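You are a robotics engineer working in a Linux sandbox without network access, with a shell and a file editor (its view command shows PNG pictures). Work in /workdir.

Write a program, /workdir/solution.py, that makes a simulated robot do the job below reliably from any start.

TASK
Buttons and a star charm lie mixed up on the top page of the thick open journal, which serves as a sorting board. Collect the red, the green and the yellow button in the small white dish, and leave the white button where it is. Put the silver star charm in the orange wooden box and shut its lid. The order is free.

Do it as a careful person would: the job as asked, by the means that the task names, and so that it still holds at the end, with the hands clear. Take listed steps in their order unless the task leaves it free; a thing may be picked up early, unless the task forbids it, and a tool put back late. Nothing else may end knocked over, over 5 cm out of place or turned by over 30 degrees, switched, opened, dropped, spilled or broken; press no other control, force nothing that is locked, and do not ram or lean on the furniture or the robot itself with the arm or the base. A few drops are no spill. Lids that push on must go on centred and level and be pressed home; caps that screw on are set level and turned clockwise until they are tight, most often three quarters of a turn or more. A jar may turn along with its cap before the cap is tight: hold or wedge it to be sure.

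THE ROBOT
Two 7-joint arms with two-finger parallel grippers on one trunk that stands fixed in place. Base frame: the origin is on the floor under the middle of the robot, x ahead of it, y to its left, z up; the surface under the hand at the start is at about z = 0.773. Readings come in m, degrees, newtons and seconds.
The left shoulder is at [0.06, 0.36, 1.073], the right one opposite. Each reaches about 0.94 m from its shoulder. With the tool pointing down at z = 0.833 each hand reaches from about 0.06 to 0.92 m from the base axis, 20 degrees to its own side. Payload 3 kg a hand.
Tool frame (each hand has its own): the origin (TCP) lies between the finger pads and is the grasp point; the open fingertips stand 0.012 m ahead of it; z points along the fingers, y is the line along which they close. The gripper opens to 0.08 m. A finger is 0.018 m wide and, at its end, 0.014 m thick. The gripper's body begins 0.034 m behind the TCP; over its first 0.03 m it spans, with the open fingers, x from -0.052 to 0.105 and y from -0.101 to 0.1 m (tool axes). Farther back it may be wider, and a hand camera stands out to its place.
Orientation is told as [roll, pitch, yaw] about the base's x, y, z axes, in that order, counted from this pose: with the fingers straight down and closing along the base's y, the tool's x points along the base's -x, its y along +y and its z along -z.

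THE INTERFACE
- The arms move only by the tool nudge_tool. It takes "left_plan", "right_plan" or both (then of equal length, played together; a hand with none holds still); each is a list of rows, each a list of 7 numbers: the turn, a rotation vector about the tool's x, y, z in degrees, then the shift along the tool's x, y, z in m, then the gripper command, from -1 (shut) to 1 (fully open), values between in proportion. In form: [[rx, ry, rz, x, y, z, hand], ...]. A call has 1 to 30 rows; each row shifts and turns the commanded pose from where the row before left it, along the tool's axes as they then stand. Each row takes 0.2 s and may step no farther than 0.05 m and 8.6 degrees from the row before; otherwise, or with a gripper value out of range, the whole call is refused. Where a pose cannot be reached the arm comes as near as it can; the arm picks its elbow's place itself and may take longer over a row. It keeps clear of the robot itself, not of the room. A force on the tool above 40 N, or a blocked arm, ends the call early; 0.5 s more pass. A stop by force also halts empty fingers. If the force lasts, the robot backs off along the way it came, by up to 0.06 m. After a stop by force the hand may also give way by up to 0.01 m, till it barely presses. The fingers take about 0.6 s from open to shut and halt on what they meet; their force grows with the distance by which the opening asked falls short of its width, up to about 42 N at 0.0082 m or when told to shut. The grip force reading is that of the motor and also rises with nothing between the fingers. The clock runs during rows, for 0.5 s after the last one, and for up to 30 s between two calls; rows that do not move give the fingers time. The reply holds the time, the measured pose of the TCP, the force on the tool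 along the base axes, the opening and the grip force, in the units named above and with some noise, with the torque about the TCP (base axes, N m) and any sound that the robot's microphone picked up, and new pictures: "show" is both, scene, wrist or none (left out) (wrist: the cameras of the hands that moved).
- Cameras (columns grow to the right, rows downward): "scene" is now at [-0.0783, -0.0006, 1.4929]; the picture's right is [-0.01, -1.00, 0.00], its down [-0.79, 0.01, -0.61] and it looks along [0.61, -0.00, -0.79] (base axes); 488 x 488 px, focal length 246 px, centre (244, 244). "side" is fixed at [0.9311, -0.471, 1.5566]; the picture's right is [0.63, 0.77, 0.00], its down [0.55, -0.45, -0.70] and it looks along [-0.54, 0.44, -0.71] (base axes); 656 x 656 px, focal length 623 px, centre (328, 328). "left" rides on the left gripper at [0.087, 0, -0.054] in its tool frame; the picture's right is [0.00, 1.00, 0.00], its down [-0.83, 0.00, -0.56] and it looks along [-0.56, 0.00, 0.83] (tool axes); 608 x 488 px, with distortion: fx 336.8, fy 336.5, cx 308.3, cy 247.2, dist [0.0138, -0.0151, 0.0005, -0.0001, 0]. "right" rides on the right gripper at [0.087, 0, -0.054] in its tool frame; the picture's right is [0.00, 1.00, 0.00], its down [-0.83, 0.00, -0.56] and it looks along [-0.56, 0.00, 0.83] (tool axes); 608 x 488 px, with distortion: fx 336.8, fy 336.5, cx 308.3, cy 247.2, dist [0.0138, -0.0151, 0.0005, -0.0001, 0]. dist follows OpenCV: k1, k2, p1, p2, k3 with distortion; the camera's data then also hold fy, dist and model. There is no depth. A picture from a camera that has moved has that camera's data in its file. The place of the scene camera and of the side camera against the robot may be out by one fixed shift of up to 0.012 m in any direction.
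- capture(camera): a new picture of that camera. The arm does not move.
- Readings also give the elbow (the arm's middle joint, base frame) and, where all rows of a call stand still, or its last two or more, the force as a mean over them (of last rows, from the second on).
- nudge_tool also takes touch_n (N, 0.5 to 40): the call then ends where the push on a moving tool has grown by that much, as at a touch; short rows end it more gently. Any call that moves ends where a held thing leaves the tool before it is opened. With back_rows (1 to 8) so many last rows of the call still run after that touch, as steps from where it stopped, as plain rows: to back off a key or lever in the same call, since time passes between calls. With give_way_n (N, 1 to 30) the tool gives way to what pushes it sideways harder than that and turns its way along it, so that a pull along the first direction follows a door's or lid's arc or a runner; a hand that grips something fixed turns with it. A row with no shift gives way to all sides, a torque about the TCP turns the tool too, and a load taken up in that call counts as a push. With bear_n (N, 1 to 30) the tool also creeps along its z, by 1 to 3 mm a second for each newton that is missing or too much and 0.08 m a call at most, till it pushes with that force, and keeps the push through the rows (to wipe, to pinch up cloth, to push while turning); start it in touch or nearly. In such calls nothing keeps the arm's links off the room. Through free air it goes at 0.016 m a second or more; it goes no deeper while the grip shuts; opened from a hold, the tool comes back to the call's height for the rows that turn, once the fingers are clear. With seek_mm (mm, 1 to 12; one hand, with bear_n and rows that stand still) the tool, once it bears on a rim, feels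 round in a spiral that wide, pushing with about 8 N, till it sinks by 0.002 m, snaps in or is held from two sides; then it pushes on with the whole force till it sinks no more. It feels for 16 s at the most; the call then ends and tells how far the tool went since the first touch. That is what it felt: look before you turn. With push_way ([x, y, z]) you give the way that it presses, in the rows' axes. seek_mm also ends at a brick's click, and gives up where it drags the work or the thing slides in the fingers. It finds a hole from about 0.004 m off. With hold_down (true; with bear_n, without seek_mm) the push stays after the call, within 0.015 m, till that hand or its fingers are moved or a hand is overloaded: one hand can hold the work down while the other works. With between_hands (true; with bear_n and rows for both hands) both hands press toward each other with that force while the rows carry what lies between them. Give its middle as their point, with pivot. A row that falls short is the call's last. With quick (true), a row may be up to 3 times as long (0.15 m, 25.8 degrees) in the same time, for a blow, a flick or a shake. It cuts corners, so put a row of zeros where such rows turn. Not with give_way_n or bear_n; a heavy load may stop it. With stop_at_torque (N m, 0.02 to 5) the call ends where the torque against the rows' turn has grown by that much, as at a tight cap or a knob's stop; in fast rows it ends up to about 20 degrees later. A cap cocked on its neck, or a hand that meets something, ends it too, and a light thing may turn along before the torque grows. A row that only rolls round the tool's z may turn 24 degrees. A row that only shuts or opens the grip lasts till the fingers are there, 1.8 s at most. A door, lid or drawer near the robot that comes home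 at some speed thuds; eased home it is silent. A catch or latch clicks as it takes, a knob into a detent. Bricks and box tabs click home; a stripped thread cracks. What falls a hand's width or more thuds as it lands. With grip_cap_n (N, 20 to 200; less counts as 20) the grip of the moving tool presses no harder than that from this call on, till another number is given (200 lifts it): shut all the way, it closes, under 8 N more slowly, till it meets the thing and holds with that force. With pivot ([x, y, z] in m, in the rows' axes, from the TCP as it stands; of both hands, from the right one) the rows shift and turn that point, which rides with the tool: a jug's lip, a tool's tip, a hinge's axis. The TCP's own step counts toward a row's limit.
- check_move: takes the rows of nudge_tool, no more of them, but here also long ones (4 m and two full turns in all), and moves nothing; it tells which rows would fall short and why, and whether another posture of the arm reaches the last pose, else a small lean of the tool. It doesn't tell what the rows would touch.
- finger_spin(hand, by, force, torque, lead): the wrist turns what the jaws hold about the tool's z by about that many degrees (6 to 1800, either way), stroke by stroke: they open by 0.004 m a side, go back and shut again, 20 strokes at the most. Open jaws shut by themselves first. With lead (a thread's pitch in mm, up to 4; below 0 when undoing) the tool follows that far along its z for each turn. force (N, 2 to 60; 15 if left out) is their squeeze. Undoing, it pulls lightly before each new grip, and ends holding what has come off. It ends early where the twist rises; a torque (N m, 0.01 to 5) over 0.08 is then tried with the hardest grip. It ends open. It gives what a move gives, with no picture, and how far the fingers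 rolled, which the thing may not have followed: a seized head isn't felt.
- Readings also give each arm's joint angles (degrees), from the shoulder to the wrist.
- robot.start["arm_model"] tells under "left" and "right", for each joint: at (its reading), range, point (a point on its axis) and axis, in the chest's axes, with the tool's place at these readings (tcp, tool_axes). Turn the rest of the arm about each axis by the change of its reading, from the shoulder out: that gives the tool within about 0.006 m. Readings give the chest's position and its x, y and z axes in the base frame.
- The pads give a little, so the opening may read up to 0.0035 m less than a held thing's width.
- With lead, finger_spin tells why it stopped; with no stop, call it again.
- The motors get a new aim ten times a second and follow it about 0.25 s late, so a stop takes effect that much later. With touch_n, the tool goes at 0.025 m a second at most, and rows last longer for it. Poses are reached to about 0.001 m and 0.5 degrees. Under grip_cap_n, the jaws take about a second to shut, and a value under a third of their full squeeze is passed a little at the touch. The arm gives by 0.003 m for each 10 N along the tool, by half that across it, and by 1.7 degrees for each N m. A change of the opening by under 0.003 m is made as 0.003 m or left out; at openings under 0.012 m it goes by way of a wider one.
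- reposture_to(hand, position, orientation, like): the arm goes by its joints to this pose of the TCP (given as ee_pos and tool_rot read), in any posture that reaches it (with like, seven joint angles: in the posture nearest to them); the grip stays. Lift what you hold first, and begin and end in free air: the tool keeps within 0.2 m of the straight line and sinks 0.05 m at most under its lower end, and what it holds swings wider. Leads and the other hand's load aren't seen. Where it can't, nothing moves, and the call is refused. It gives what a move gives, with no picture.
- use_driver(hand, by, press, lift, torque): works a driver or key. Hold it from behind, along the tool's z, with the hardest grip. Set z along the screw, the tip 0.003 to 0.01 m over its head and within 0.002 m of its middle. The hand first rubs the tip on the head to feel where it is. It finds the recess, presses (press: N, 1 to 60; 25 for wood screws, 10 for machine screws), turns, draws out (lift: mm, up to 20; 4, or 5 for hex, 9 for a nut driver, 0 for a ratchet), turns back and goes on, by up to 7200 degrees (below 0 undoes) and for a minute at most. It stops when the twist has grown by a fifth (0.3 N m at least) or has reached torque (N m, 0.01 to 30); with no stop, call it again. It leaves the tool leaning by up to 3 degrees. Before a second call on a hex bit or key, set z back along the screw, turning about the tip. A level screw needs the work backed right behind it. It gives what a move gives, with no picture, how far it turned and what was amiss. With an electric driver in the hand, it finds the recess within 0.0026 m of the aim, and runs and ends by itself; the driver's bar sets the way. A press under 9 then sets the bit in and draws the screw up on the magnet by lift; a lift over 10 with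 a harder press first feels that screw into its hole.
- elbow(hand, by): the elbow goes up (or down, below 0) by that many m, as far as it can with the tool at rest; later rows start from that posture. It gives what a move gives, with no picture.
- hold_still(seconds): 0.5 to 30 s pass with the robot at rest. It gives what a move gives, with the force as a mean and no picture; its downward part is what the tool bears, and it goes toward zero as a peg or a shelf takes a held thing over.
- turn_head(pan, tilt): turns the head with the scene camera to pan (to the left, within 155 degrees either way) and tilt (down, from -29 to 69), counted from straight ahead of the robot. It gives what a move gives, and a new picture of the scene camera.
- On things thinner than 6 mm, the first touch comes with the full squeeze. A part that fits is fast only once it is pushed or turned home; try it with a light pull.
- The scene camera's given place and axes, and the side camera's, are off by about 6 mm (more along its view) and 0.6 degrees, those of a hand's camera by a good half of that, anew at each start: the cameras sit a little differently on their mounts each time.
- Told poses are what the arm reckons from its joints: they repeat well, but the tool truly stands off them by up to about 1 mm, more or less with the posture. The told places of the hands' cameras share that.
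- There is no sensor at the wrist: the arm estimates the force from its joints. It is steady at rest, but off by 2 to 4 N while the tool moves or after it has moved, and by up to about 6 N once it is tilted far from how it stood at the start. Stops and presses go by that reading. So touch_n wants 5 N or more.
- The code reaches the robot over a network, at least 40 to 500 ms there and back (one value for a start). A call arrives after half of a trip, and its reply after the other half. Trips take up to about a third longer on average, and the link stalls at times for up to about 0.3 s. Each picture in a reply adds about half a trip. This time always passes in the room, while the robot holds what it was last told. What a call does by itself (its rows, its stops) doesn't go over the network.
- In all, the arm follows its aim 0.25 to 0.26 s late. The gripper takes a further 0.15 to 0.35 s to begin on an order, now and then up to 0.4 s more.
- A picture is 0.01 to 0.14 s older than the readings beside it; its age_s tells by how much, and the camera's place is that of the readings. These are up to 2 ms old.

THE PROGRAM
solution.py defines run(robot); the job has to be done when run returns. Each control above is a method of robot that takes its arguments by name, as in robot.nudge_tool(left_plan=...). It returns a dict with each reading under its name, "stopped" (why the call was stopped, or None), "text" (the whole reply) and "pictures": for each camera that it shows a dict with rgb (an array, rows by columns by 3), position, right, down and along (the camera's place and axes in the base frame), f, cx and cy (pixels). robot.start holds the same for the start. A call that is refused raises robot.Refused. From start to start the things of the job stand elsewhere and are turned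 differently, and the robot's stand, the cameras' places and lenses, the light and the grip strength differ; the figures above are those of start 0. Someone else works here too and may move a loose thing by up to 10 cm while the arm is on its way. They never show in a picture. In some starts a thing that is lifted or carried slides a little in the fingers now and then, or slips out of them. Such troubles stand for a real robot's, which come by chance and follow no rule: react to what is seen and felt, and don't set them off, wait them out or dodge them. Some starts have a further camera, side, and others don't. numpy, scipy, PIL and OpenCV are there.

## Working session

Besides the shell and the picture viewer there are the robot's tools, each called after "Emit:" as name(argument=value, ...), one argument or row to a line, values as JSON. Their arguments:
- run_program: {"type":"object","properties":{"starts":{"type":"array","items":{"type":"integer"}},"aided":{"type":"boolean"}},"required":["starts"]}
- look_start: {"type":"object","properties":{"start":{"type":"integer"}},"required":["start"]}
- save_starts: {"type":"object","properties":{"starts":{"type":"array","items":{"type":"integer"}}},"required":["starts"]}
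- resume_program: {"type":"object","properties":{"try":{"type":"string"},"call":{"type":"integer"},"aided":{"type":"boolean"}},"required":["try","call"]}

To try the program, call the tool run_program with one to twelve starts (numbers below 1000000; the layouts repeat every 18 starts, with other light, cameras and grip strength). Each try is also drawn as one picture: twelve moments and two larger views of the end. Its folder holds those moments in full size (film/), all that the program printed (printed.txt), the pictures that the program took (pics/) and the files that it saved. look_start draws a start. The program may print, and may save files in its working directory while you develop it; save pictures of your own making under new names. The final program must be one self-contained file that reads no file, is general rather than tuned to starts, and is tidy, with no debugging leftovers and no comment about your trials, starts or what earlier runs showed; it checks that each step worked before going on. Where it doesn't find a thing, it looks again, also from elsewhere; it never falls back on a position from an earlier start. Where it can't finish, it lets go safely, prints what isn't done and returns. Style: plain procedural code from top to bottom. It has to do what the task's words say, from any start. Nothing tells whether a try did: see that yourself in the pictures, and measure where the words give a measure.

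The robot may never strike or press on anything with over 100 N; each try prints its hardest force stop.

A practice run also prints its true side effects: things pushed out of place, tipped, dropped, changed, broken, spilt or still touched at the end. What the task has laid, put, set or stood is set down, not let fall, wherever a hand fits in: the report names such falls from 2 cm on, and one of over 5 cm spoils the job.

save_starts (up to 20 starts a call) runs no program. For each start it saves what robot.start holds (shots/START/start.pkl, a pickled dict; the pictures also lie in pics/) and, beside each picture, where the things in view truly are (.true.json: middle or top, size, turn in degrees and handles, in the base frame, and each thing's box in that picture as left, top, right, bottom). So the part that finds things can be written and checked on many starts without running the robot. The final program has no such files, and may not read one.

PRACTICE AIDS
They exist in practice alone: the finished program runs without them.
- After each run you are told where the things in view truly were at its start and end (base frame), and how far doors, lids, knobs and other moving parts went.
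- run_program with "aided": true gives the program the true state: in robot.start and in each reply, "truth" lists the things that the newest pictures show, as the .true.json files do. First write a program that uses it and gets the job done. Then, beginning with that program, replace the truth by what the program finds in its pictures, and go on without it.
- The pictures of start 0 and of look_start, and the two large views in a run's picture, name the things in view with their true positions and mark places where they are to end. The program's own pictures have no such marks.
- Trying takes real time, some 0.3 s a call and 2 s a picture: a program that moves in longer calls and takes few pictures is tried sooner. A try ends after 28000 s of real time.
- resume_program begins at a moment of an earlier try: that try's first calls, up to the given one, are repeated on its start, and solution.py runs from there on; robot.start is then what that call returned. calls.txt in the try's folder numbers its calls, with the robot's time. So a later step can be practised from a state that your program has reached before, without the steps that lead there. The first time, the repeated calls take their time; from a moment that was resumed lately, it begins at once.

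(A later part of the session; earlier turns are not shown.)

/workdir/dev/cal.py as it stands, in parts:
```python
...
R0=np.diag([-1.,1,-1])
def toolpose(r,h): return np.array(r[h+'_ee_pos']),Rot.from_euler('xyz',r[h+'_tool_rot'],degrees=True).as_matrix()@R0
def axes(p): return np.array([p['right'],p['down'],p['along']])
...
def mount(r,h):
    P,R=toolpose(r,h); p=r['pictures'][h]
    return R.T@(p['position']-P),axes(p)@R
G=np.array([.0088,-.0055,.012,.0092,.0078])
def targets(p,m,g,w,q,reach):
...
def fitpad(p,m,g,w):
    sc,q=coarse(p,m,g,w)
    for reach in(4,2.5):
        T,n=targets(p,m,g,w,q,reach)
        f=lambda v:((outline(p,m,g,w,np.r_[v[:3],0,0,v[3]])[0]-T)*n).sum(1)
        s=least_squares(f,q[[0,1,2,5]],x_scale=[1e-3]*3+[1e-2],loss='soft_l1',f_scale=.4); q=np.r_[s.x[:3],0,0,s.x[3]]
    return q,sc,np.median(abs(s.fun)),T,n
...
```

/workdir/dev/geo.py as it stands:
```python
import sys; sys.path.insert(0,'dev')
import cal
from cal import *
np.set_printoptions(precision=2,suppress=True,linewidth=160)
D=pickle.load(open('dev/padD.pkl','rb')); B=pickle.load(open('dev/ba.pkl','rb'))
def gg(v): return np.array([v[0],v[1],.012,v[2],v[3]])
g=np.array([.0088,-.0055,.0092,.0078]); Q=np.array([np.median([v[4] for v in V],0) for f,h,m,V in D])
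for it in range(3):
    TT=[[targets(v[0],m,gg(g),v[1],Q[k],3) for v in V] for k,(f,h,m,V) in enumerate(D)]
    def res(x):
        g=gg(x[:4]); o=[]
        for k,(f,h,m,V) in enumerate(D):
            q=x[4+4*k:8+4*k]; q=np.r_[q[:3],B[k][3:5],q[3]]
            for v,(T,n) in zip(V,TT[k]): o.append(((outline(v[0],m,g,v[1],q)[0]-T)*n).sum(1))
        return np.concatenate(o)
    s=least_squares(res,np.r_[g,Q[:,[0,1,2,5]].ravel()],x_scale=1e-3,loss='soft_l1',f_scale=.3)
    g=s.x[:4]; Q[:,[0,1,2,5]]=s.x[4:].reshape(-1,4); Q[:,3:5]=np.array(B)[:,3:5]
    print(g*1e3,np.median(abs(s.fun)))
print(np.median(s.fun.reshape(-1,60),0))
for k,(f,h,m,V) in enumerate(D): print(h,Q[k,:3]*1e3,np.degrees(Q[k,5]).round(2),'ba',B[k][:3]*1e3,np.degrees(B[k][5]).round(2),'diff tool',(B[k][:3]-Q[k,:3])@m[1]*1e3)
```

```bash
cd /workdir; sed -i 's/G=np.array(\[.0088,-.0055,/G=np.array([.0085,-.0035,/' dev/cal.py; sed -i 's/g=np.array(\[.0088,-.0055,/g=np.array([.0085,-.0035,/' dev/geo.py; python3 dev/cal.py | cut -c10-; python3 dev/geo.py
```

```text
start10/log.pkl left [ 86.2  -0.1 -53.8] q [ 1.82 -0.31  1.89  0.    0.    3.29] sd [0.36 0.1  0.34 8.18] sc 0.29 0.24
start10/log.pkl right [ 87.3   -0.05 -53.5 ] q [2.33 3.59 6.66 0.   0.   2.71] sd [0.04 0.04 0.11 0.69] sc 0.44 0.28
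start16/log.pkl left [ 86.9   0.2 -54. ] q [ 3.44 -1.55  0.23  0.    0.    6.5 ] sd [0.13 0.06 0.05 1.85] sc 0.37 0.26
start16/log.pkl right [ 86.11  -0.45 -53.85] q [ 1.3   0.59 -1.14  0.    0.   -4.35] sd [0.1  0.13 0.15 2.49] sc 0.32 0.27
start3/log.pkl left [ 86.31   0.   -54.15] q [ 3.93 -1.21 10.18  0.    0.    0.31] sd [0.18 0.13 0.07 4.66] sc 0.42 0.24
start3/log.pkl right [ 87.3  -0.3 -53.4] q [ 0.04  1.92  4.62  0.    0.   -1.38] sd [0.12 0.06 0.18 3.08] sc 0.45 0.25
start4/log.pkl left [ 86.31   0.51 -54.15] q [0.8  0.4  6.59 0.   0.   2.01] sd [0.1  0.11 0.16 2.3 ] sc 0.49 0.26
start4/log.pkl right [ 87.3  -0.7 -53.4] q [-2.48  0.99  1.01  0.    0.    7.03] sd [0.19 0.06 0.19 3.78] sc 0.37 0.24
[ 8.29 -3.47  9.37  7.94] 0.16823497293392917
[ 8.29 -3.46  9.36  7.94] 0.23210397540555874
[ 8.3  -3.46  9.37  7.94] 0.24473584348438415
[ 0.25  0.24 -0.   -0.01 -0.25 -0.25  0.    0.01 -0.    0.   -0.   -0.   -0.   -0.   -0.   -0.   -0.01 -0.   -0.01 -0.01 -0.01 -0.   -0.   -0.   -0.25 -0.24
  0.    0.    0.25  0.25  0.25  0.24 -0.01 -0.01 -0.02 -0.14  0.25  0.01  0.01  0.   -0.    0.01  0.   -0.01 -0.24 -0.13  0.01  0.    0.01  0.01  0.01  0.01
  0.    0.01 -0.24 -0.    0.01  0.01  0.25  0.25]
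left [ 2.05 -0.3   1.77] 0.08 ba [  2.09   8.64 -11.07] -0.87 diff tool [ -0.17   0.04 -15.65]
right [1.89 3.59 6.41] 0.25 ba [1.75 4.46 3.1 ] 0.19 diff tool [ 1.15 -0.14 -3.23]
left [ 3.39 -2.37  0.45] 0.42 ba [ 3.04  0.21 -6.55] 0.54 diff tool [ 1.81 -0.35 -7.25]
right [ 0.96  0.3  -1.22] -0.15 ba [ 0.71  3.02 -5.23] -0.05 diff tool [ 0.01 -0.25 -4.84]
left [ 3.57 -1.69 10.26] 0.08 ba [4.04 2.93 3.04] 0.17 diff tool [ 0.25  0.47 -8.57]
right [-0.29  2.11  4.31] -0.01 ba [-0.49  1.93  2.15] 0.07 diff tool [ 1.37 -0.2  -1.68]
left [ 1.06 -0.33  6.63] 0.12 ba [ 1.89 -1.37  7.36] -0.05 diff tool [0.45 0.83 1.19]
right [-1.54  1.44  0.49] 0.22 ba [-2.08  3.12 -2.93] 0.13 diff tool [ 0.54 -0.55 -3.77]
```

```bash
cd /workdir; cat > dev/all.py <<'E'
import sys; sys.path.insert(0,'dev')
from cal import *
np.set_printoptions(precision=2,suppress=True,linewidth=160)
g=np.array([.0083,-.00346,.012,.00937,.00794]); Q=[]
for s in range(18):
    r=pickle.load(open(f'shots/{s}/start.pkl','rb'))
    for h in('left','right'):
        m=mount(r,h); q,sc,res,T,n=fitpad(r['pictures'][h],m,g,r[h+'_gripper_width'])
        Q.append(np.r_[q[:3]*1e3,q[:3]@m[1]*1e3,np.degrees(q[5]),sc,res,m[0]*1e3])
Q=np.array(Q); print('mean',Q.mean(0)); print('sd',Q.std(0)); print('min',Q.min(0)); print('max',Q.max(0))
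E
python3 dev/all.py
```

```text
mean [  0.63  -0.57   3.48  -1.49   0.63   3.2    0.02   0.48   0.19  86.67  -0.04 -53.72]
sd [2.32 2.06 3.79 2.66 2.32 3.39 0.3  0.02 0.05 0.47 0.39 0.21]
min [ -3.57  -7.44  -4.11  -6.52  -3.57  -2.77  -0.68   0.4    0.04  85.9   -0.7  -54.15]
max [  4.76   3.5   10.09   3.34   4.76  11.46   0.88   0.5    0.27  87.5    0.75 -53.2 ]
```

```bash
cd /workdir
cat > dev/col.py <<'E'
import pickle,glob,json,cv2,numpy as np
np.set_printoptions(precision=2,suppress=True,linewidth=160)
def proj(p,X):
    c=np.array([p['right'],p['down'],p['along']])@(np.array(X)-p['position']); return p['f']*c[:2]/c[2]+[p['cx'],p['cy']]
S={}
for s in range(18):
    r=pickle.load(open(f'shots/{s}/start.pkl','rb'))
    for c,p in r['pictures'].items():
        if c in('side',): continue
        T=json.load(open(f'shots/{s}/pics/000_{c}.true.json'))['things']
        hsv=cv2.cvtColor(p['rgb'].astype(np.float32)/255,cv2.COLOR_RGB2HSV)
        bs=sorted(t['centre'] for t in T if t['name']=='button')
        for t in T:
            if 'box' not in t: continue
            x0,y0,x1,y1=t['box']; n=t['name']
            if x0<0 or y0<0 or x1>hsv.shape[1] or y1>hsv.shape[0]: continue
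            if n=='button': n={17:'red',24:'green',32:'yellow',47:'white'}.get(round(t['centre'][0]*1000)%50,'?')
            elif n=='star charm': n='silver' if t['centre'][2]>.8 else 'oth'
            elif n not in('wooden trinket box','trinket dish','journal cover','eraser'): continue
            k=.3; a=hsv[int(y0+k*(y1-y0)):int(y1-k*(y1-y0))+1,int(x0+k*(x1-x0)):int(x1-k*(x1-x0))+1].reshape(-1,3).copy()
            a[:,0]=(a[:,0]+60)%360-60
            S.setdefault((n,c=='scene'),[]).append(np.median(a,0))
        m=(hsv[...,0]>10)&(hsv[...,0]<60)&(hsv[...,1]>.15)&(hsv[...,2]>.4)
        S.setdefault(('wood',c=='scene'),[]).append(np.median(hsv[m],0))
for k,v in sorted(S.items()):
    v=np.array(v); print(k,len(v),'H',np.percentile(v[:,0],[0,10,50,90,100]).round(),'S',np.percentile(v[:,1],[0,10,50,90,100]),'V',np.percentile(v[:,2],[0,50,100]))
E
python3 dev/col.py
```

```text
('eraser', False) 16 H [22. 23. 24. 25. 25.] S [0.67 0.68 0.72 0.77 0.77] V [0.66 0.84 1.  ]
('eraser', True) 17 H [21. 22. 23. 24. 29.] S [0.59 0.63 0.69 0.72 0.73] V [0.57 0.75 0.91]
('green', False) 27 H [113. 117. 123. 130. 134.] S [0.31 0.47 0.51 0.53 0.55] V [0.34 0.43 0.54]
('journal cover', False) 6 H [30. 32. 34. 35. 36.] S [0.43 0.43 0.46 0.51 0.52] V [0.68 0.75 0.86]
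('journal cover', True) 9 H [30. 31. 33. 35. 35.] S [0.44 0.45 0.49 0.51 0.53] V [0.67 0.73 0.96]
('oth', False) 12 H [22. 25. 33. 55. 61.] S [0.29 0.47 0.68 0.74 0.82] V [0.4  0.89 0.96]
('red', False) 22 H [0. 0. 2. 3. 3.] S [0.67 0.7  0.75 0.79 0.81] V [0.52 0.63 0.74]
('silver', False) 28 H [-40.   0.  60. 218. 240.] S [0.01 0.02 0.04 0.1  0.14] V [0.45 0.58 0.69]
('trinket dish', False) 3 H [207. 208. 212. 226. 230.] S [0.03 0.04 0.07 0.1  0.1 ] V [0.8  0.83 0.84]
('trinket dish', True) 18 H [ 15.  19. 206. 256. 270.] S [0.01 0.02 0.05 0.11 0.19] V [0.78 0.87 1.  ]
('white', False) 4 H [ 30.  32.  69. 145. 165.] S [0.01 0.02 0.03 0.08 0.1 ] V [0.8  0.85 0.88]
('wood', False) 36 H [25. 28. 30. 32. 34.] S [0.24 0.26 0.31 0.37 0.47] V [0.64 0.77 0.97]
('wood', True) 18 H [27. 27. 30. 34. 48.] S [0.2  0.22 0.31 0.35 0.37] V [0.56 0.68 0.76]
('wooden trinket box', True) 18 H [26. 27. 31. 32. 37.] S [0.67 0.71 0.75 0.78 0.79] V [0.73 0.86 1.  ]
('yellow', False) 26 H [45. 46. 48. 50. 51.] S [0.69 0.73 0.79 0.82 0.84] V [0.66 0.82 1.  ]
```

```bash
cd /workdir; cat > dev/p1.py <<'E'
"""Sort three buttons into the dish, put the silver star into the box and shut the box."""
import math

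import cv2
import numpy as np
from scipy.ndimage import map_coordinates
from scipy.optimize import minimize
from scipy.spatial.transform import Rotation

# Sizes in metres, angles in degrees.
TABLE_Z = 0.76
WORK_AREA = ((0.18, 0.98), (-0.70, 0.70))
PILE_HEIGHT = 0.07            # small things may lie up to this far above the table
BUTTON_RADIUS, BUTTON_HEIGHT = 0.0108, 0.004
STAR_RADIUS, STAR_NOTCH, STAR_HEIGHT = 0.012, 0.0054, 0.003
DISH_RADIUS, DISH_HEIGHT, DISH_FLOOR = 0.0495, 0.024, 0.004
BOX_LENGTH, BOX_DEPTH, BOX_HEIGHT, BOX_FLOOR = 0.100, 0.070, 0.028, 0.004
LID_THICKNESS, LID_OPEN = 0.006, 110.0

# Lowest hue, highest hue and least saturation.
COLOURS = {
    "red": (-20, 11, 0.50),
    "green": (85, 165, 0.28),
    "yellow": (40.5, 66, 0.55),
    "orange": (15, 42, 0.61),
}

UP = np.array([0.0, 0.0, 1.0])
TOOL_DOWN = np.diag([-1.0, 1.0, -1.0])
FINGERTIP = 0.012             # how far the fingertips stand ahead of the TCP


# ---------------------------------------------------------------- cameras

def heading(degrees):
    """Level unit vector(s) in the given direction."""
    a = np.radians(degrees)
    return np.stack([np.cos(a), np.sin(a), np.zeros_like(a)], -1)


def wrap(degrees, period=360.0):
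    return (degrees + period / 2) % period - period / 2


def apart(a, b):
    """Level distance between two points."""
    return math.hypot(a[0] - b[0], a[1] - b[1])


def in_work_area(points):
    (x0, x1), (y0, y1) = WORK_AREA
    x, y = points[..., 0], points[..., 1]
    return (x > x0) & (x < x1) & (y > y0) & (y < y1)


def tool_pose(reading, hand):
    turn = Rotation.from_euler("xyz", reading[hand + "_tool_rot"], degrees=True)
    return np.array(reading[hand + "_ee_pos"], float), turn.as_matrix() @ TOOL_DOWN


def make_view(picture):
    """A picture with its camera model and the images that the finders work on."""
    rgb = np.asarray(picture["rgb"], np.float32)[..., :3]
    hsv = cv2.cvtColor(cv2.GaussianBlur(rgb, (0, 0), 0.7) / 255, cv2.COLOR_RGB2HSV)
    hsv[..., 0] = (hsv[..., 0] + 60) % 360 - 60
    f = picture["f"]
    return {
        "log": np.log(rgb + 25),
        "hsv": hsv,
        "free": np.ones(rgb.shape[:2], np.uint8),
        "pos": np.array(picture["position"], float),
        "axes": np.array([picture["right"], picture["down"], picture["along"]], float),
        "lens": np.array([[f, 0, picture["cx"]], [0, picture.get("fy", f), picture["cy"]], [0, 0, 1]]),
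        "dist": np.array(picture.get("dist", np.zeros(5)), float),
    }


def project(view, points):
    """Pixels of points given in the base frame."""
    c = (points - view["pos"]) @ view["axes"].T
    depth = np.maximum(c[..., 2], 1e-3)
    x, y = np.clip(c[..., 0] / depth, -4, 4), np.clip(c[..., 1] / depth, -4, 4)
    k1, k2, p1, p2, k3 = view["dist"]
    r2 = np.minimum(x * x + y * y, 2.0)
    grow = 1 + r2 * (k1 + r2 * (k2 + r2 * k3))
    bent = np.stack([x * grow + 2 * p1 * x * y + p2 * (r2 + 2 * x * x),
                     y * grow + 2 * p2 * x * y + p1 * (r2 + 2 * y * y)], -1)
    return bent * view["lens"].diagonal()[:2] + view["lens"][:2, 2]


def on_level(view, pixels, z):
    """Where the rays through these pixels meet the level z."""
    flat = cv2.undistortPoints(np.array(pixels, float).reshape(-1, 1, 2), view["lens"], view["dist"])[:, 0]
    rays = np.c_[flat, np.ones(len(flat))] @ view["axes"]
    return view["pos"] + rays * ((z - view["pos"][2]) / np.minimum(rays[:, 2:], -1e-3))


def sample(image, pixels):
    at = [pixels[..., 1], pixels[..., 0]]
    if image.ndim == 2:
        return map_coordinates(image, at, order=1, mode="nearest")
    return np.stack([map_coordinates(image[..., k], at, order=1, mode="nearest") for k in range(3)], -1)


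def is_free(view, pixels):
    """Which pixels lie in the picture and are not covered by the fingers."""
    return map_coordinates(view["free"], [pixels[..., 1], pixels[..., 0]], order=0) > 0


def colour_mask(hsv, colour):
    low, high, saturation = COLOURS[colour]
    return (hsv[..., 0] > low) & (hsv[..., 0] < high) & (hsv[..., 1] > saturation) & (hsv[..., 2] > 0.1)


def fill_hull(mask, pixels, value=1):
    hull = cv2.convexHull(np.round(pixels * 16).astype(np.int32))
    cv2.fillConvexPoly(mask, hull, value, shift=4)


def corners(xs, ys, zs):
    return np.array([[x, y, z] for x in xs for y in ys for z in zs], float)


def disc(centre, radius):
    """Points spread evenly over a level disc."""
    k = np.arange(80) + 0.5
    return centre + heading(k * 137.5) * (radius * np.sqrt(k / 80))[:, None]


# ---------------------------------------------------------------- fitting outlines

def edge_points(start, end, count):
    """Points along a straight edge, each with a neighbour that gives the edge's direction."""
    at = start + (end - start) * ((np.arange(count) + 0.5) / count)[:, None]
    return np.stack([at, at + (end - start) * 0.01], 1)


def across(view, edges):
    """Pixels of edge points, and the unit normals there."""
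    pixels = project(view, edges)
    along = pixels[:, 1] - pixels[:, 0]
    along /= np.linalg.norm(along, axis=1, keepdims=True) + 1e-12
    return pixels[:, 0], np.stack([-along[:, 1], along[:, 0]], 1)


def edge_score(view, image, edges, gap, contrast):
    """How clearly the image steps across the edges (0 to 1); in a one-channel image it has to fall."""
    pixels, normals = across(view, edges)
    sides = sample(image, np.stack([pixels - gap * normals, pixels + gap * normals]))
    step = sides[0] - sides[1]
    if step.ndim == 2:
        step = np.linalg.norm(step, axis=1)
    return float(np.mean(step / (np.abs(step) + contrast)))


def climb(score, guess, steps):
    """The nearest maximum of score, searched in about the given steps."""
    n = len(guess)
    result = minimize(lambda u: -score(guess + u * steps), np.zeros(n), method="Nelder-Mead",
                      options={"initial_simplex": np.r_[np.zeros((1, n)), np.eye(n)],
                               "xatol": 0.02, "fatol": 1e-4, "maxfev": 300})
    return guess + result.x * steps, -result.fun


def fit_outline(view, image, outline, guess, gaps, contrast, turns=0):
    """Lay outline(pose, seen_as) on the image's edges, coarse to fine. A pose is x, y, z and some angles.

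    Gives the pose, its score and the share of the outline that is in sight.
    """
    pose, score, share = np.array(guess, float), 0.0, 0.0
    for gap in gaps:
        start = pose.copy()
        seen = is_free(view, project(view, outline(start, start)[:, 0]))
        share = float(seen.mean())
        if share < 0.3:
            return pose, 0.0, share
        smooth = cv2.GaussianBlur(image, (0, 0), 0.7 * gap)
        ray = start[:3] - view["pos"]
        pixel = np.linalg.norm(ray) / view["lens"][0, 0]
        # The third step runs along the line of sight, so that it changes only the apparent size.
        ways = np.eye(3 + turns)
        ways[2, :3] = ray / np.linalg.norm(ray)
        steps = np.array([pixel, pixel, 4 * pixel] + [1.5] * turns) * gap
        shift, score = climb(
            lambda u: edge_score(view, smooth, outline(start + u @ ways, start)[seen], gap, contrast),
            np.zeros(3 + turns), steps)
        pose = start + shift @ ways
    return pose, score, share


def circle_edges(centre, radius, count=60):
    angles = np.arange(count) * 360.0 / count
    return centre + radius * np.stack([heading(angles), heading(angles + 0.5)], 1)


def top_view(view, z, cell, reach):
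    """The picture as seen from straight above on level z: points, and the doubled-angle edge field."""
    (x0, x1), (y0, y1) = WORK_AREA
    x, y = view["pos"][:2]
    grid = np.mgrid[max(x0, x - reach):min(x1, x + reach):cell, max(y0, y - reach):min(y1, y + reach):cell]
    points = np.stack([grid[0], grid[1], np.full(grid[0].shape, z)], -1)
    pixels = project(view, points).astype(np.float32)
    blur = max(0.6, 0.4 * cell * view["lens"][0, 0] / (view["pos"][2] - z))
    image = cv2.remap(cv2.GaussianBlur(view["log"], (0, 0), blur), pixels, None, cv2.INTER_LINEAR)
    free = cv2.erode(cv2.remap(view["free"], pixels, None, cv2.INTER_NEAREST), np.ones((3, 3), np.uint8))
    gx, gy = cv2.Sobel(image, -1, 0, 1) / 8, cv2.Sobel(image, -1, 1, 0) / 8
    weight = free / ((gx * gx + gy * gy).sum(2) + 0.02 ** 2)
    return points, ((gx * gx - gy * gy).sum(2) * weight, 2 * (gx * gy).sum(2) * weight)


def match_outline(field, edges, cell):
    """For every cell of a top view, how well the edges there run along this outline."""
    half = int(np.abs(edges[..., :2]).max() / cell) + 2
    rows, cols = (np.round(edges[:, 0, :2] / cell).astype(int) + half).T
    along = edges[:, 1] - edges[:, 0]
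    doubled = 2 * np.arctan2(along[:, 1], along[:, 0])
    total = 0
    for part, value in zip(field, (-np.cos(doubled), -np.sin(doubled))):
        kernel = np.zeros((2 * half + 1, 2 * half + 1), np.float32)
        np.add.at(kernel, (rows, cols), value / len(edges))
        total = total + cv2.filter2D(part.astype(np.float32), -1, kernel, borderType=cv2.BORDER_CONSTANT)
    return total


def peaks(scores, least, count):
    """Indices of the highest local maxima."""
    tops = np.argwhere((scores > least) & (scores >= cv2.dilate(scores, np.ones((13, 13), np.uint8))))
    return sorted(map(tuple, tops), key=lambda at: -scores[at])[:count]


# ---------------------------------------------------------------- the hands' cameras

def pad_edges(width):
    """Outline of the two dark finger pads as the hand's camera sees them, in the tool frame."""
    near, far, tip, root, thick, thin = 0.0091, -0.0075, 0.0088, -0.0067, 0.00937, 0.00794
    lines = [((near, thick - 0.001, tip), (near, 0.001, tip), 6),
             ((near, thick, root + 0.002), (near, thick, tip - 0.001), 10),
             ((far + 0.002, thin, root), (near - 0.003, thin, root), 8),
             ((far, 0.002, root), (far, thin - 0.001, root), 6)]
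    pad = np.concatenate([edge_points(np.array(a), np.array(b), n) for a, b, n in lines]) + [0, width / 2, 0]
    return np.concatenate([pad, (pad * [1, -1, 1])[:, ::-1]])


def corrected(view, error):
    """The view with its camera shifted along its own axes and rolled about its line of sight."""
    roll = Rotation.from_euler("z", error[3], degrees=True).as_matrix()
    return dict(view, pos=view["pos"] + error[:3] @ view["axes"], axes=roll @ view["axes"])


def mount_error(reading, hand):
    """How far the hand's camera sits off its told place, from where it sees the pads; and a score."""
    view = make_view(reading["pictures"][hand])
    position, axes = tool_pose(reading, hand)
    edges = position + pad_edges(reading[hand + "_gripper_width"]) @ axes.T
    dark = -view["log"].mean(2)
    smooth = cv2.GaussianBlur(dark, (0, 0), 1.5)
    shifts = np.mgrid[-44:45:2, -44:45:2].reshape(2, -1).T
    depth = (edges[:, 0].mean(0) - view["pos"]) @ view["axes"][2]
    best, error = -1.0, None
    for nearer in np.arange(-0.015, 0.016, 0.0015):
        pixels, normals = across(corrected(view, np.array([0, 0, nearer, 0])), edges)
        at = pixels + shifts[:, None]
        scores = np.minimum(sample(smooth, at - 2 * normals) - sample(smooth, at + 2 * normals), 0.4).mean(1)
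        if scores.max() > best:
            best = scores.max()
            error = np.r_[-shifts[scores.argmax()] * (depth - nearer) / view["lens"][0, 0], nearer, 0]
    brightness = -cv2.GaussianBlur(np.exp(view["log"]).mean(2), (0, 0), 0.8)
    for _ in range(2):
        error, score = climb(lambda e: edge_score(corrected(view, e), brightness, edges, 1.0, 30),
                             error, np.array([0.0004, 0.0004, 0.001, 0.3]))
    return error, score


def hand_view(reading, hand, error):
    """The corrected view of a hand's camera, with the fingers masked."""
    view = corrected(make_view(reading["pictures"][hand]), error)
    position, axes = tool_pose(reading, hand)
    half = reading[hand + "_gripper_width"] / 2
    pad = corners((-0.0085, 0.010), (half - 0.001, half + 0.015), (-0.008, 0.0095))
    shank = np.r_[corners((-0.010, 0.011), (half + 0.006, half + 0.018), (-0.006,)),
                  corners((-0.012, 0.013), (half + 0.004, half + 0.029), (-0.040,))]
    for part in (pad, shank):
        for side in (1, -1):
            fill_hull(view["free"], project(view, position + (part * [1, side, 1]) @ axes.T), 0)
    return view


# ---------------------------------------------------------------- finding things
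# Each finder gives a list of poses, best first. A pose begins with the middle of the thing's underside.

def lies_low(pose, slack):
    return in_work_area(pose) and TABLE_Z - slack < pose[2] < TABLE_Z + PILE_HEIGHT + slack


def button_edges(view, pose):
    """A button's silhouette: its upper rim on the far side, its lower rim on the near side."""
    edges = circle_edges(pose[:3], BUTTON_RADIUS, 40)
    away = (pose[:3] - view["pos"]) * [1, 1, 0]
    far = (edges - pose[:3]) @ away / (BUTTON_RADIUS * np.linalg.norm(away) + 1e-9)
    edges[..., 2] += BUTTON_HEIGHT * (0.5 + 0.3 * np.tanh(4 * far))
    return edges


def find_buttons(view, colour):
    mask = (colour_mask(view["hsv"], colour) & (view["free"] > 0)).astype(np.uint8)
    mask = cv2.morphologyEx(mask, cv2.MORPH_CLOSE, np.ones((3, 3), np.uint8))
    found = []
    for blob in cv2.findContours(mask, cv2.RETR_EXTERNAL, cv2.CHAIN_APPROX_NONE)[0]:
        if len(blob) < 14:
            continue
        rim = on_level(view, cv2.convexHull(blob), TABLE_Z)
        middle, radius = cv2.minEnclosingCircle((rim[:, :2] * 1000).astype(np.float32))
        radius /= 1000
        if not 0.7 < radius / BUTTON_RADIUS < 3.5 or cv2.contourArea(rim[:, :2].astype(np.float32)) < 1.2 * radius ** 2:
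            continue
        ray = np.r_[np.array(middle) / 1000, TABLE_Z] - view["pos"]
        guess = view["pos"] + ray * (BUTTON_RADIUS / radius) - UP * BUTTON_HEIGHT / 2
        slack = 0.25 * np.linalg.norm(ray)
        if not lies_low(guess, slack):
            continue
        gaps = (2.5, 1.2) if len(blob) > 80 else (1.2, 1.0)
        pose, score, share = fit_outline(view, view["log"], lambda p, _: button_edges(view, p), guess, gaps, 0.3)
        middle = pose + UP * BUTTON_HEIGHT / 2
        inside, around = project(view, disc(middle, 0.0095)), project(view, circle_edges(middle, 0.0155)[:, 0])
        filled = sample(mask, np.round(inside[is_free(view, inside)])).sum() / max(is_free(view, inside).sum(), 1)
        spilt = sample(mask, np.round(around)).mean()
        if share > 0.5 and score > 0.4 and filled > 0.45 and spilt < 0.15 and lies_low(pose, slack / 2):
            found.append((score + filled, pose))
    return [pose for _, pose in sorted(found, key=lambda item: -item[0])]


def star_edges(pose, eye=None):
    """A star's upper edges, and the lower edges of those of its sides that face the eye."""
    radii = np.where(np.arange(11) % 2, STAR_NOTCH, STAR_RADIUS)
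    points = heading(pose[3] + 36.0 * np.arange(11)) * radii[:, None]
    at = points[:-1, None] + (points[1:] - points[:-1])[:, None] * np.linspace(0.12, 0.88, 6)[:, None]
    edges = np.stack([at, at + 0.01 * (points[1:] - points[:-1])[:, None]], 2) + pose[:3]
    upper = edges.reshape(-1, 2, 3) + UP * STAR_HEIGHT
    return upper if eye is None else np.r_[upper, edges[eye].reshape(-1, 2, 3)]


def star_sides_facing(view, pose):
    sides = star_edges(pose)[::6]
    outward = np.cross(sides[:, 1] - sides[:, 0], UP)
    toward = view["pos"] - pose[:3]
    return outward @ toward > 0.25 * np.linalg.norm(outward, axis=1) * np.linalg.norm(toward)


def find_stars(view):
    """Silver stars; the fourth number of a pose is the direction of one point."""
    cell, guesses = 0.0008, []
    for z in TABLE_Z + np.linspace(0.005, PILE_HEIGHT - 0.005, 4):
        if view["pos"][2] - z < 0.04:
            continue
        points, field = top_view(view, z, cell, min(0.3, 1.8 * (view["pos"][2] - z)))
        if min(points.shape[:2]) < 40:
            continue
        turns = np.arange(0.0, 72.0, 8.0)
        scores = np.array([match_outline(field, star_edges(np.array([0, 0, 0, turn])), cell) for turn in turns])
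        for at in peaks(scores.max(0), 0.3, 5):
            best = scores[:, at[0], at[1]]
            guesses.append((best.max(), np.r_[points[at] - UP * STAR_HEIGHT, turns[best.argmax()]]))
    found, tried = [], []
    for _, guess in sorted(guesses, key=lambda item: -item[0]):
        pixel = project(view, guess[:3])
        if len(tried) >= 8 or any(np.linalg.norm(pixel - other) < 8 for other in tried):
            continue
        tried.append(pixel)
        pose, _, share = fit_outline(view, view["log"], lambda p, s: star_edges(p, star_sides_facing(view, s)),
                                     guess, (1.5, 1.0), 0.15, turns=1)
        face = sample(view["hsv"], project(view, disc(pose[:3] + UP * STAR_HEIGHT, 0.0045)))
        score = outline_match(view, star_edges(pose))
        if DEBUG is not None: DEBUG.append((pose, score, np.median(face[:, 1]), np.std(np.log(face[:, 2] + 0.1)), share))
        if share > 0.6 and score > 0.5 and np.median(face[:, 1]) < 0.27 and lies_low(pose, 0.03):
            found.append((score, pose))
    return [pose for _, pose in sorted(found, key=lambda item: -item[0])]


def outline_match(view, edges):
    """How well the picture's edges run along a fitted outline: about 0 by chance, 1 at best."""
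    pixels, normals = across(view, edges)
    seen = is_free(view, pixels)
    if not seen.any():
        return 0.0
    pixels, normals = pixels[seen], normals[seen]
    smooth = cv2.GaussianBlur(view["log"], (0, 0), 0.9)
    over, along = (((sample(smooth, pixels + way) - sample(smooth, pixels - way)) ** 2).sum(1)
                   for way in (normals, normals[:, ::-1] * [1, -1]))
    return float(np.mean((over - along) / (over + along + 0.03 ** 2)))


def find_dishes(view):
    cell = 0.002
    points, field = top_view(view, TABLE_Z + DISH_HEIGHT, cell, 1.0)
    scores = match_outline(field, circle_edges(np.zeros(3), DISH_RADIUS, 160), cell)
    found = []
    for at in peaks(scores, 0.25, 6):
        pose, _, share = fit_outline(view, view["log"], lambda p, _: circle_edges(p + UP * DISH_HEIGHT, DISH_RADIUS),
                                     points[at] - UP * DISH_HEIGHT, (2.0, 1.0), 0.2)
        rim = pose + UP * DISH_HEIGHT
        wall = project(view, circle_edges(rim, 0.8 * DISH_RADIUS)[:, 0])
        pale = np.mean(sample(view["hsv"], wall)[:, 1][is_free(view, wall)] < 0.22) if is_free(view, wall).any() else 0
        score = outline_match(view, circle_edges(rim, DISH_RADIUS))
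        slack = 0.08 * np.linalg.norm(rim - view["pos"])
        if DEBUG is not None: DEBUG.append((pose, score, pale, share))
        if share > 0.5 and score > 0.65 and pale > 0.7 and -slack < pose[2] - TABLE_Z < slack + 0.015:
            found.append((score * share, pose))
    return [pose for _, pose in sorted(found, key=lambda item: -item[0])]


def box_axes(pose):
    """Rows: from the box's front to its hinge, along the hinge, up."""
    return np.array([heading(pose[3]), heading(pose[3] + 90), UP])


def box_parts(pose):
    """Corners of the body and of the lid. A box's pose: x, y, z, direction of the hinge's side, lid angle."""
    ends = (-BOX_LENGTH / 2, BOX_LENGTH / 2)
    body = corners((-BOX_DEPTH / 2, BOX_DEPTH / 2), ends, (0, BOX_HEIGHT))
    c, s = math.cos(math.radians(pose[4])), math.sin(math.radians(pose[4]))
    lid = corners((-BOX_DEPTH, 0), ends, (0, LID_THICKNESS)) @ np.array([[c, 0, -s], [0, 1, 0], [s, 0, c]])
    return pose[:3] + np.array([body, lid + [BOX_DEPTH / 2, 0, BOX_HEIGHT]]) @ box_axes(pose)


def box_mask(view, pose):
    mask = np.zeros_like(view["free"])
    for part in box_parts(pose):
        fill_hull(mask, project(view, part))
    return mask


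def box_edges(pose):
    first, second = np.array([(i, i + k) for k in (1, 2, 4) for i in range(8) if not i & k]).T
    parts = box_parts(pose)
    start, run = parts[:, first, None], (parts[:, second] - parts[:, first])[:, :, None]
    at = start + run * np.linspace(0.1, 0.9, 9)[:, None]
    return np.stack([at, at + 0.01 * run], 3).reshape(-1, 2, 3)


def box_silhouette(view):
    """An outline for fit_outline: those edges of the box that lie on its silhouette."""
    chosen = {}

    def outline(pose, seen_as):
        if seen_as.tobytes() not in chosen:
            pixels, normals = across(view, box_edges(seen_as))
            hulls = [cv2.convexHull(project(view, part).astype(np.float32)) for part in box_parts(seen_as)]
            chosen[seen_as.tobytes()] = [
                np.array([all(cv2.pointPolygonTest(hull, tuple(map(float, p)), False) < 0 for hull in hulls)
                          for p in pixels + side * 0.3 * normals]) for side in (1, -1)]
        ahead, behind = chosen[seen_as.tobytes()]
        edges = box_edges(pose)
        return np.r_[edges[ahead], edges[behind][:, ::-1]]
    return outline


def box_overlap(view, orange, pose):
    """Overlap over union of the box's silhouette and an orange patch."""
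    mask = (box_mask(view, pose) & view["free"]) > 0
    return (mask & orange).sum() / max((mask | orange).sum(), 1)


def find_boxes(view, lid=LID_OPEN):
    mask = (colour_mask(view["hsv"], "orange") & (view["free"] > 0)).astype(np.uint8)
    mask = cv2.morphologyEx(mask, cv2.MORPH_CLOSE, np.ones((7, 7), np.uint8))
    found = []
    for blob in cv2.findContours(mask, cv2.RETR_EXTERNAL, cv2.CHAIN_APPROX_SIMPLE)[0]:
        ground = on_level(view, blob, TABLE_Z + BOX_HEIGHT)
        if not 0.0035 < cv2.contourArea(ground[:, :2].astype(np.float32)) < 0.08 or not in_work_area(ground.mean(0)):
            continue
        orange = cv2.drawContours(np.zeros_like(mask), [blob], -1, 1, -1) & view["free"] > 0
        middle = np.argwhere(orange).mean(0)[::-1]
        guesses = []
        for turn in range(0, 360, 10):
            pose = np.r_[on_level(view, middle, TABLE_Z + BOX_HEIGHT)[0, :2], TABLE_Z, turn, lid]
            for _ in range(3):
                drawn = cv2.moments(box_mask(view, pose) & view["free"], True)
                if drawn["m00"] > 0:
                    ends = on_level(view, [middle, (drawn["m10"] / drawn["m00"], drawn["m01"] / drawn["m00"])],
                                    TABLE_Z + 1.5 * BOX_HEIGHT)
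                    pose[:3] += ends[0] - ends[1]
            guesses.append((box_overlap(view, orange, pose), pose))
        tried = []
        for _, guess in sorted(guesses, key=lambda item: -item[0]):
            if len(tried) == 3 or any(abs(wrap(guess[3] - turn)) < 35 for turn in tried):
                continue
            tried.append(guess[3])
            silhouette = box_silhouette(view)
            pose, score, share = fit_outline(
                view, view["hsv"][..., 1], lambda p, s: silhouette(np.r_[p, lid], np.r_[s, lid]),
                guess[:4], (5.0, 2.5, 1.2), 0.1, turns=1)
            pose = np.r_[pose, lid]
            overlap = box_overlap(view, orange, pose)
            if DEBUG is not None: DEBUG.append((pose, score, overlap, share))
            slack = 0.08 * np.linalg.norm(pose[:3] - view["pos"])
            if share > 0.5 and score > 0.35 and overlap > 0.6 and -slack < pose[2] - TABLE_Z < slack + 0.015:
                found.append((score + overlap, pose))
    return [pose for _, pose in sorted(found, key=lambda item: -item[0])]


DEBUG = None
E
cat > dev/tv.py <<'E'
import sys,pickle,glob,time; sys.path.insert(0,'dev')
import numpy as np, p1
from p1 import *
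np.set_printoptions(precision=1,suppress=True,linewidth=170)
what=sys.argv[1]
for f in sorted(glob.glob('runs/003_start*/log.pkl')):
    L=pickle.load(open(f,'rb')); T=L[-1][1]; E={}
    for h in('left','right'):
        E[h],sc=mount_error(L[0][1],h)
        if what=='b': print(f,h,E[h]*[1e3,1e3,1e3,1],round(sc,2))
    for tag,r in L[:-1]:
        for h in('left','right'):
            if h not in r['pictures']: continue
            v=hand_view(r,h,E[h]); t0=time.process_time(); p1.DEBUG=[]
            if what=='b':
                o=''
                for c,t in(('red',T['red']),('green',T['red']+[.057,.016,0]),('yellow',T['yel'])):
                    o+=f' {c[0]}:'+' '.join(str((p-t)*1e3) for p in find_buttons(v,c))
                if '[' in o: print(f' {tag:10s}',o)
            if what=='s':
                F=find_stars(v); D=sorted(p1.DEBUG,key=lambda d:-d[1])
                print(f' {tag:10s}',[str((p-np.r_[T['star'][:2],.822,0])*[1e3,1e3,1e3,1]) for p in F],[np.round(d[1:4],2).tolist() for d in D[:3]],round(time.process_time()-t0,1))
            if what=='d':
                F=find_dishes(v); D=sorted(p1.DEBUG,key=lambda d:-d[1])
                if F or tag.startswith(('dish','surv')): print(f' {tag:10s}',[str((p-np.r_[T['dish'][:2],.76])*1e3) for p in F],[np.round(d[1:],2).tolist() for d in D[:2]],round(time.process_time()-t0,1))
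            if what=='x':
                F=find_boxes(v); D=sorted(p1.DEBUG,key=lambda d:-d[1]); t=np.r_[T['box']['centre'][:2],.76]
                if D or tag.startswith(('box')): print(f' {tag:10s}',[str(np.r_[(p[:3]-t)*1e3,wrap(p[3]-T['box']['yaw']-90)]) for p in F[:1]],[np.round(d[1:],2).tolist() for d in D[:2]],round(time.process_time()-t0,1))
E
python3 dev/tv.py b | head -64
```

```text
runs/003_start10/log.pkl left [ 1.8  0.8 -1.4  0.2] 0.71
runs/003_start10/log.pkl right [2.4 4.6 3.3 0.1] 0.67
 start       r:[  9.1  10.3 -25.3] g:[ 15.9  12.6 -27.6] y:[ 29.6  20.2 -39.7]
 survey      r:[ 33.4   9.7 -49. ] g:[ 35.4   9.2 -41.3] y:[ 50.1  13.4 -50. ]
 survey      r:[ 21.2 -33.  -31.2] g: y:
 red_high    r:[ 2.8 -0.9 -6. ] g:[ 7.8 -0.4 -7.9] y:[ 18.1   1.2 -14.3]
 red_hover   r:[ 3.  -0.7 -3.4] g:[ 6.6 -0.2 -3.4] y:[10.2  0.4 -4.2]
 flip_high   r:[-11.6  -5.8 -23.2] g:[-0.7 -0.9 -1.6] y:
 yel_high    r:[-13.9  -4.   -8.3] g:[-5.8 -2.1 -4.5] y:[-10.   -5.5 -18.7]
 yel_hover   r:[-10.9  -3.1  -3.7] g:[-6.3 -2.4 -2.9] y:[-4.  -2.  -2.7]
 star_high   r:[ 1.3 -4.8 -5.9] g:[ 5.  -4.9 -7. ] y:[ 12.5  -6.7 -12.2]
 star_mid    r:[ 0.1 -6.  -3.9] g: y:[ 5.9 -5.1 -5. ]
 star_hover  r:[ 0.1 -2.8 -0.9] g: y:[ 5.8 -4.3 -3.2]
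runs/003_start16/log.pkl left [ 3.3 -0.4 -2.9  0.4] 0.59
runs/003_start16/log.pkl right [ 1.3  1.7 -4.4 -0.2] 0.62
 start       r: g:[ 43.4 -44.9 -39. ] y:[ 52.3 -44.7 -41. ]
 start       r:[ 49.6  16.1 -67.2] g:[ 47.3  14.6 -51.9] y:[ 76.6  23.6 -71.4]
 survey      r: g:[ 59.9  28.4 -55. ] y:
 survey      r: g:[ 57.  -28.4 -52.8] y:
 red_high    r:[ 3.5  0.5 -7.6] g:[ 10.4   1.5 -11.4] y:[ 21.9   3.6 -17.9]
 red_hover   r:[ 4.1  0.3 -4.3] g:[ 8.9  1.1 -5. ] y:[12.5  2.  -5.6]
 flip_high   r: g:[ 2.2 -0.4 -1.7] y:
 yel_high    r:[-10.4  -3.4 -11.1] g:[-1.4 -1.1 -4.4] y:[ -4.5  -1.6 -20.9]
 yel_hover   r: g:[-4.1 -2.3 -5.6] y:[-0.7 -1.4 -4.7]
 star_high   r:[  3.3  -6.5 -10.1] g:[  8.7  -6.3 -11.4] y:[ 18.7  -7.6 -17.3]
 star_mid    r:[ 0.7 -9.7 -7.6] g: y:[ 8.2 -5.9 -6.6]
 star_hover  r:[ 0.5 -7.1 -4.2] g: y:[ 7.3 -5.1 -4.1]
runs/003_start3/log.pkl left [ 4. -0.  7. -0.] 0.6
runs/003_start3/log.pkl right [ 0.1  3.   1.3 -0.1] 0.69
 start       r: g: y:[ 34.6 -34.3 -25.1]
 start       r:[ 16.4  12.3 -25. ] g:[ 19.8  11.7 -22.1] y:[ 34.   19.2 -32.7]
 survey      r:[ 28.7  11.8 -32.9] g:[ 31.8  11.7 -29.9] y:[ 43.4  15.8 -35.8]
 survey      r: g: y:[ 56.3 -36.3 -48.6]
 red_high    r:[ 2.3  0.1 -5.3] g:[ 6.5  0.5 -6.3] y:[ 14.1   1.9 -10.8]
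 red_hover   r:[ 2.7  0.1 -2.8] g:[ 5.5  0.6 -2.5] y:[ 7.2  0.9 -2.4]
 flip_high   r:[-10.   -5.4 -19.5] g:[-0.8 -0.6 -1.6] y:
 yel_high    r:[-12.1  -3.2  -6.8] g:[-5.1 -1.4 -3.6] y:
 yel_hover   r:[-8.4 -2.1 -2.3] g:[-5.5 -1.8 -2.3] y:[-4.5 -1.7 -3.3]
 star_high   r:[ 2.6 -5.4 -6.7] g:[ 8.  -5.9 -8.8] y:[ 16.9  -7.3 -13.9]
 star_mid    r:[ 0.9 -6.7 -4.3] g: y:[ 8.6 -5.8 -5.1]
 star_hover  r:[ 0.8 -5.2 -1.9] g: y:[ 6.8 -4.1 -2.2]
runs/003_start4/log.pkl left [0.7 1.4 3.2 0.2] 0.63
runs/003_start4/log.pkl right [-2.7  2.  -2.4  0.5] 0.64
 start       r: g:[ 29.1 -33.7 -28.5] y:[ 40.2 -37.9 -34.1]
 start       r:[ 24.9  11.  -22.5] g:[ 23.1  10.6 -16.4] y:[ 26.5  12.3 -16.5]
 survey      r:[ 22.5  13.9 -21.2] g:[ 28.7  16.1 -22.6] y:
 red_high    r:[ 2.6  0.4 -4.7] g:[ 5.9  1.6 -5. ] y:[12.3  3.5 -8.8]
 red_hover   r:[ 3.   0.1 -3.1] g:[ 4.5  1.1 -1.7] y:[ 5.7  2.1 -1.5]
 flip_high   r: g:[-1.2 -1.1 -1.7] y:
 yel_high    r:[-9.1 -4.9 -6. ] g:[-3.8 -3.  -3.3] y:[-2.6 -2.3 -4. ]
 yel_hover   r: g:[-4.4 -3.1 -2.4] y:[-3.4 -2.4 -3.7]
 star_high   r:[ 2.8 -4.6 -8. ] g:[ 7.7 -4.7 -9.7] y:[ 15.7  -5.5 -14.6]
 star_mid    r:[ 1.1 -6.2 -5.9] g: y:[ 8.4 -4.5 -6.3]
 star_hover  r:[ 0.7 -4.2 -3.2] g: y:[ 6.  -2.4 -3.2]
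 box_high    r:[ 23.6 -23.4 -18. ] g:[ 28.8 -21.1 -17.6] y:
```

```bash
cd /workdir; cat > dev/tb.py <<'E'
import sys,pickle,glob,time; sys.path.insert(0,'dev')
import numpy as np, p1
from p1 import *
np.set_printoptions(precision=1,suppress=True,linewidth=170)
R={}
for f in sorted(glob.glob('runs/003_start*/log.pkl')):
    L=pickle.load(open(f,'rb')); T=L[-1][1]; E={h:mount_error(L[0][1],h)[0] for h in('left','right')}
    for tag,r in L[1:-1]:
        if tag not in('red_high','red_hover','yel_high','yel_hover','survey'): continue
        h='right'
        if h not in r['pictures']: continue
        v=hand_view(r,h,E[h]); t=T['yel'] if 'yel' in tag else T['red']
        rgb=(np.exp(v['log'])-25)/255
        k=sample(rgb,project(v,circle_edges(t,.018)[:,0])).mean()
        for name,im in(('log',v['log']),('gam',rgb/k),('lin',(rgb/k)**2.2)):
            p,sc,sh=fit_outline(v,im,lambda p,_:button_edges(v,p),t,(1.5,1.0),0.3)
            ray=p-v['pos']; q=v['pos']+ray*(t[2]-v['pos'][2])/ray[2]
            R.setdefault((tag,name),[]).append(np.r_[(p[2]-t[2])*1e3,(q-t)[:2]*1e3])
for k,a in sorted(R.items()): a=np.array(a); print(k,'dz',a[:,0],'dx',a[:,1],'dy',a[:,2])
E
python3 dev/tb.py
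```

```text
('red_high', 'gam') dz [-4.4 -5.4 -3.9 -4. ] dx [-0.2 -0.3 -0.4  0.2] dy [-0.7  0.4  0.1  0.3]
('red_high', 'lin') dz [-2.  -2.8 -2.6 -2.9] dx [-0.3 -0.3 -0.4  0.1] dy [-0.7  0.4  0.1  0.3]
('red_high', 'log') dz [-6.1 -7.6 -5.4 -5.1] dx [-0.3 -0.3 -0.4  0.1] dy [-0.8  0.4  0.1  0.3]
('red_hover', 'gam') dz [-2.6 -3.1 -2.4 -2.7] dx [0.1 0.3 0.2 0.3] dy [-0.6  0.3  0.1  0. ]
('red_hover', 'lin') dz [-1.6 -1.8 -2.  -2.2] dx [0.1 0.2 0.2 0.2] dy [-0.6  0.3  0.1 -0. ]
('red_hover', 'log') dz [-3.5 -4.3 -2.8 -3. ] dx [0.1 0.2 0.2 0.3] dy [-0.6  0.3  0.1  0. ]
('survey', 'gam') dz [-26.6 -43.5 -17.2 -11.8] dx [-0.4 -0.6  1.4  2. ] dy [-2.4 -1.7 -1.1  5.2]
('survey', 'lin') dz [-13.6 -23.5  -7.8  -4.2] dx [-0.4 -0.9  1.4  2.2] dy [-2.4 -1.8 -1.1  5.2]
('survey', 'log') dz [ -49.2 -147.7  -32.9  -21. ] dx [-0.4  0.6  1.4  2.1] dy [-2.3 -2.3 -0.9  5.2]
('yel_high', 'gam') dz [-17.8  -2.5  -5.6  -2.3] dx [-0.3  1.7 -1.2 -1.1] dy [-1.9 -0.1 -0.8 -1.5]
('yel_high', 'lin') dz [-14.3   0.4 -15.9   0.1] dx [ 0.   1.7 -0.6 -1.1] dy [-1.5  0.1 -1.4 -1.5]
('yel_high', 'log') dz [-19.2  -5.  -18.3  -3.2] dx [-0.2  1.7 -0.5 -1.1] dy [-1.8 -0.1 -1.3 -1.5]
('yel_hover', 'gam') dz [-11.8  -3.1  -2.4  -2.9] dx [-0.9  1.2 -1.8 -1.3] dy [-2.2 -0.4 -0.6 -1.5]
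('yel_hover', 'lin') dz [-6.2 -0.5  3.1 -1.2] dx [ 0.   1.3 -0.8 -1.4] dy [-2.1 -0.4 -0.1 -1.5]
('yel_hover', 'log') dz [-2.9 -4.8 -3.2 -3.5] dx [-1.7  1.3 -1.7 -1.4] dy [-1.2 -0.4 -0.6 -1.5]
```

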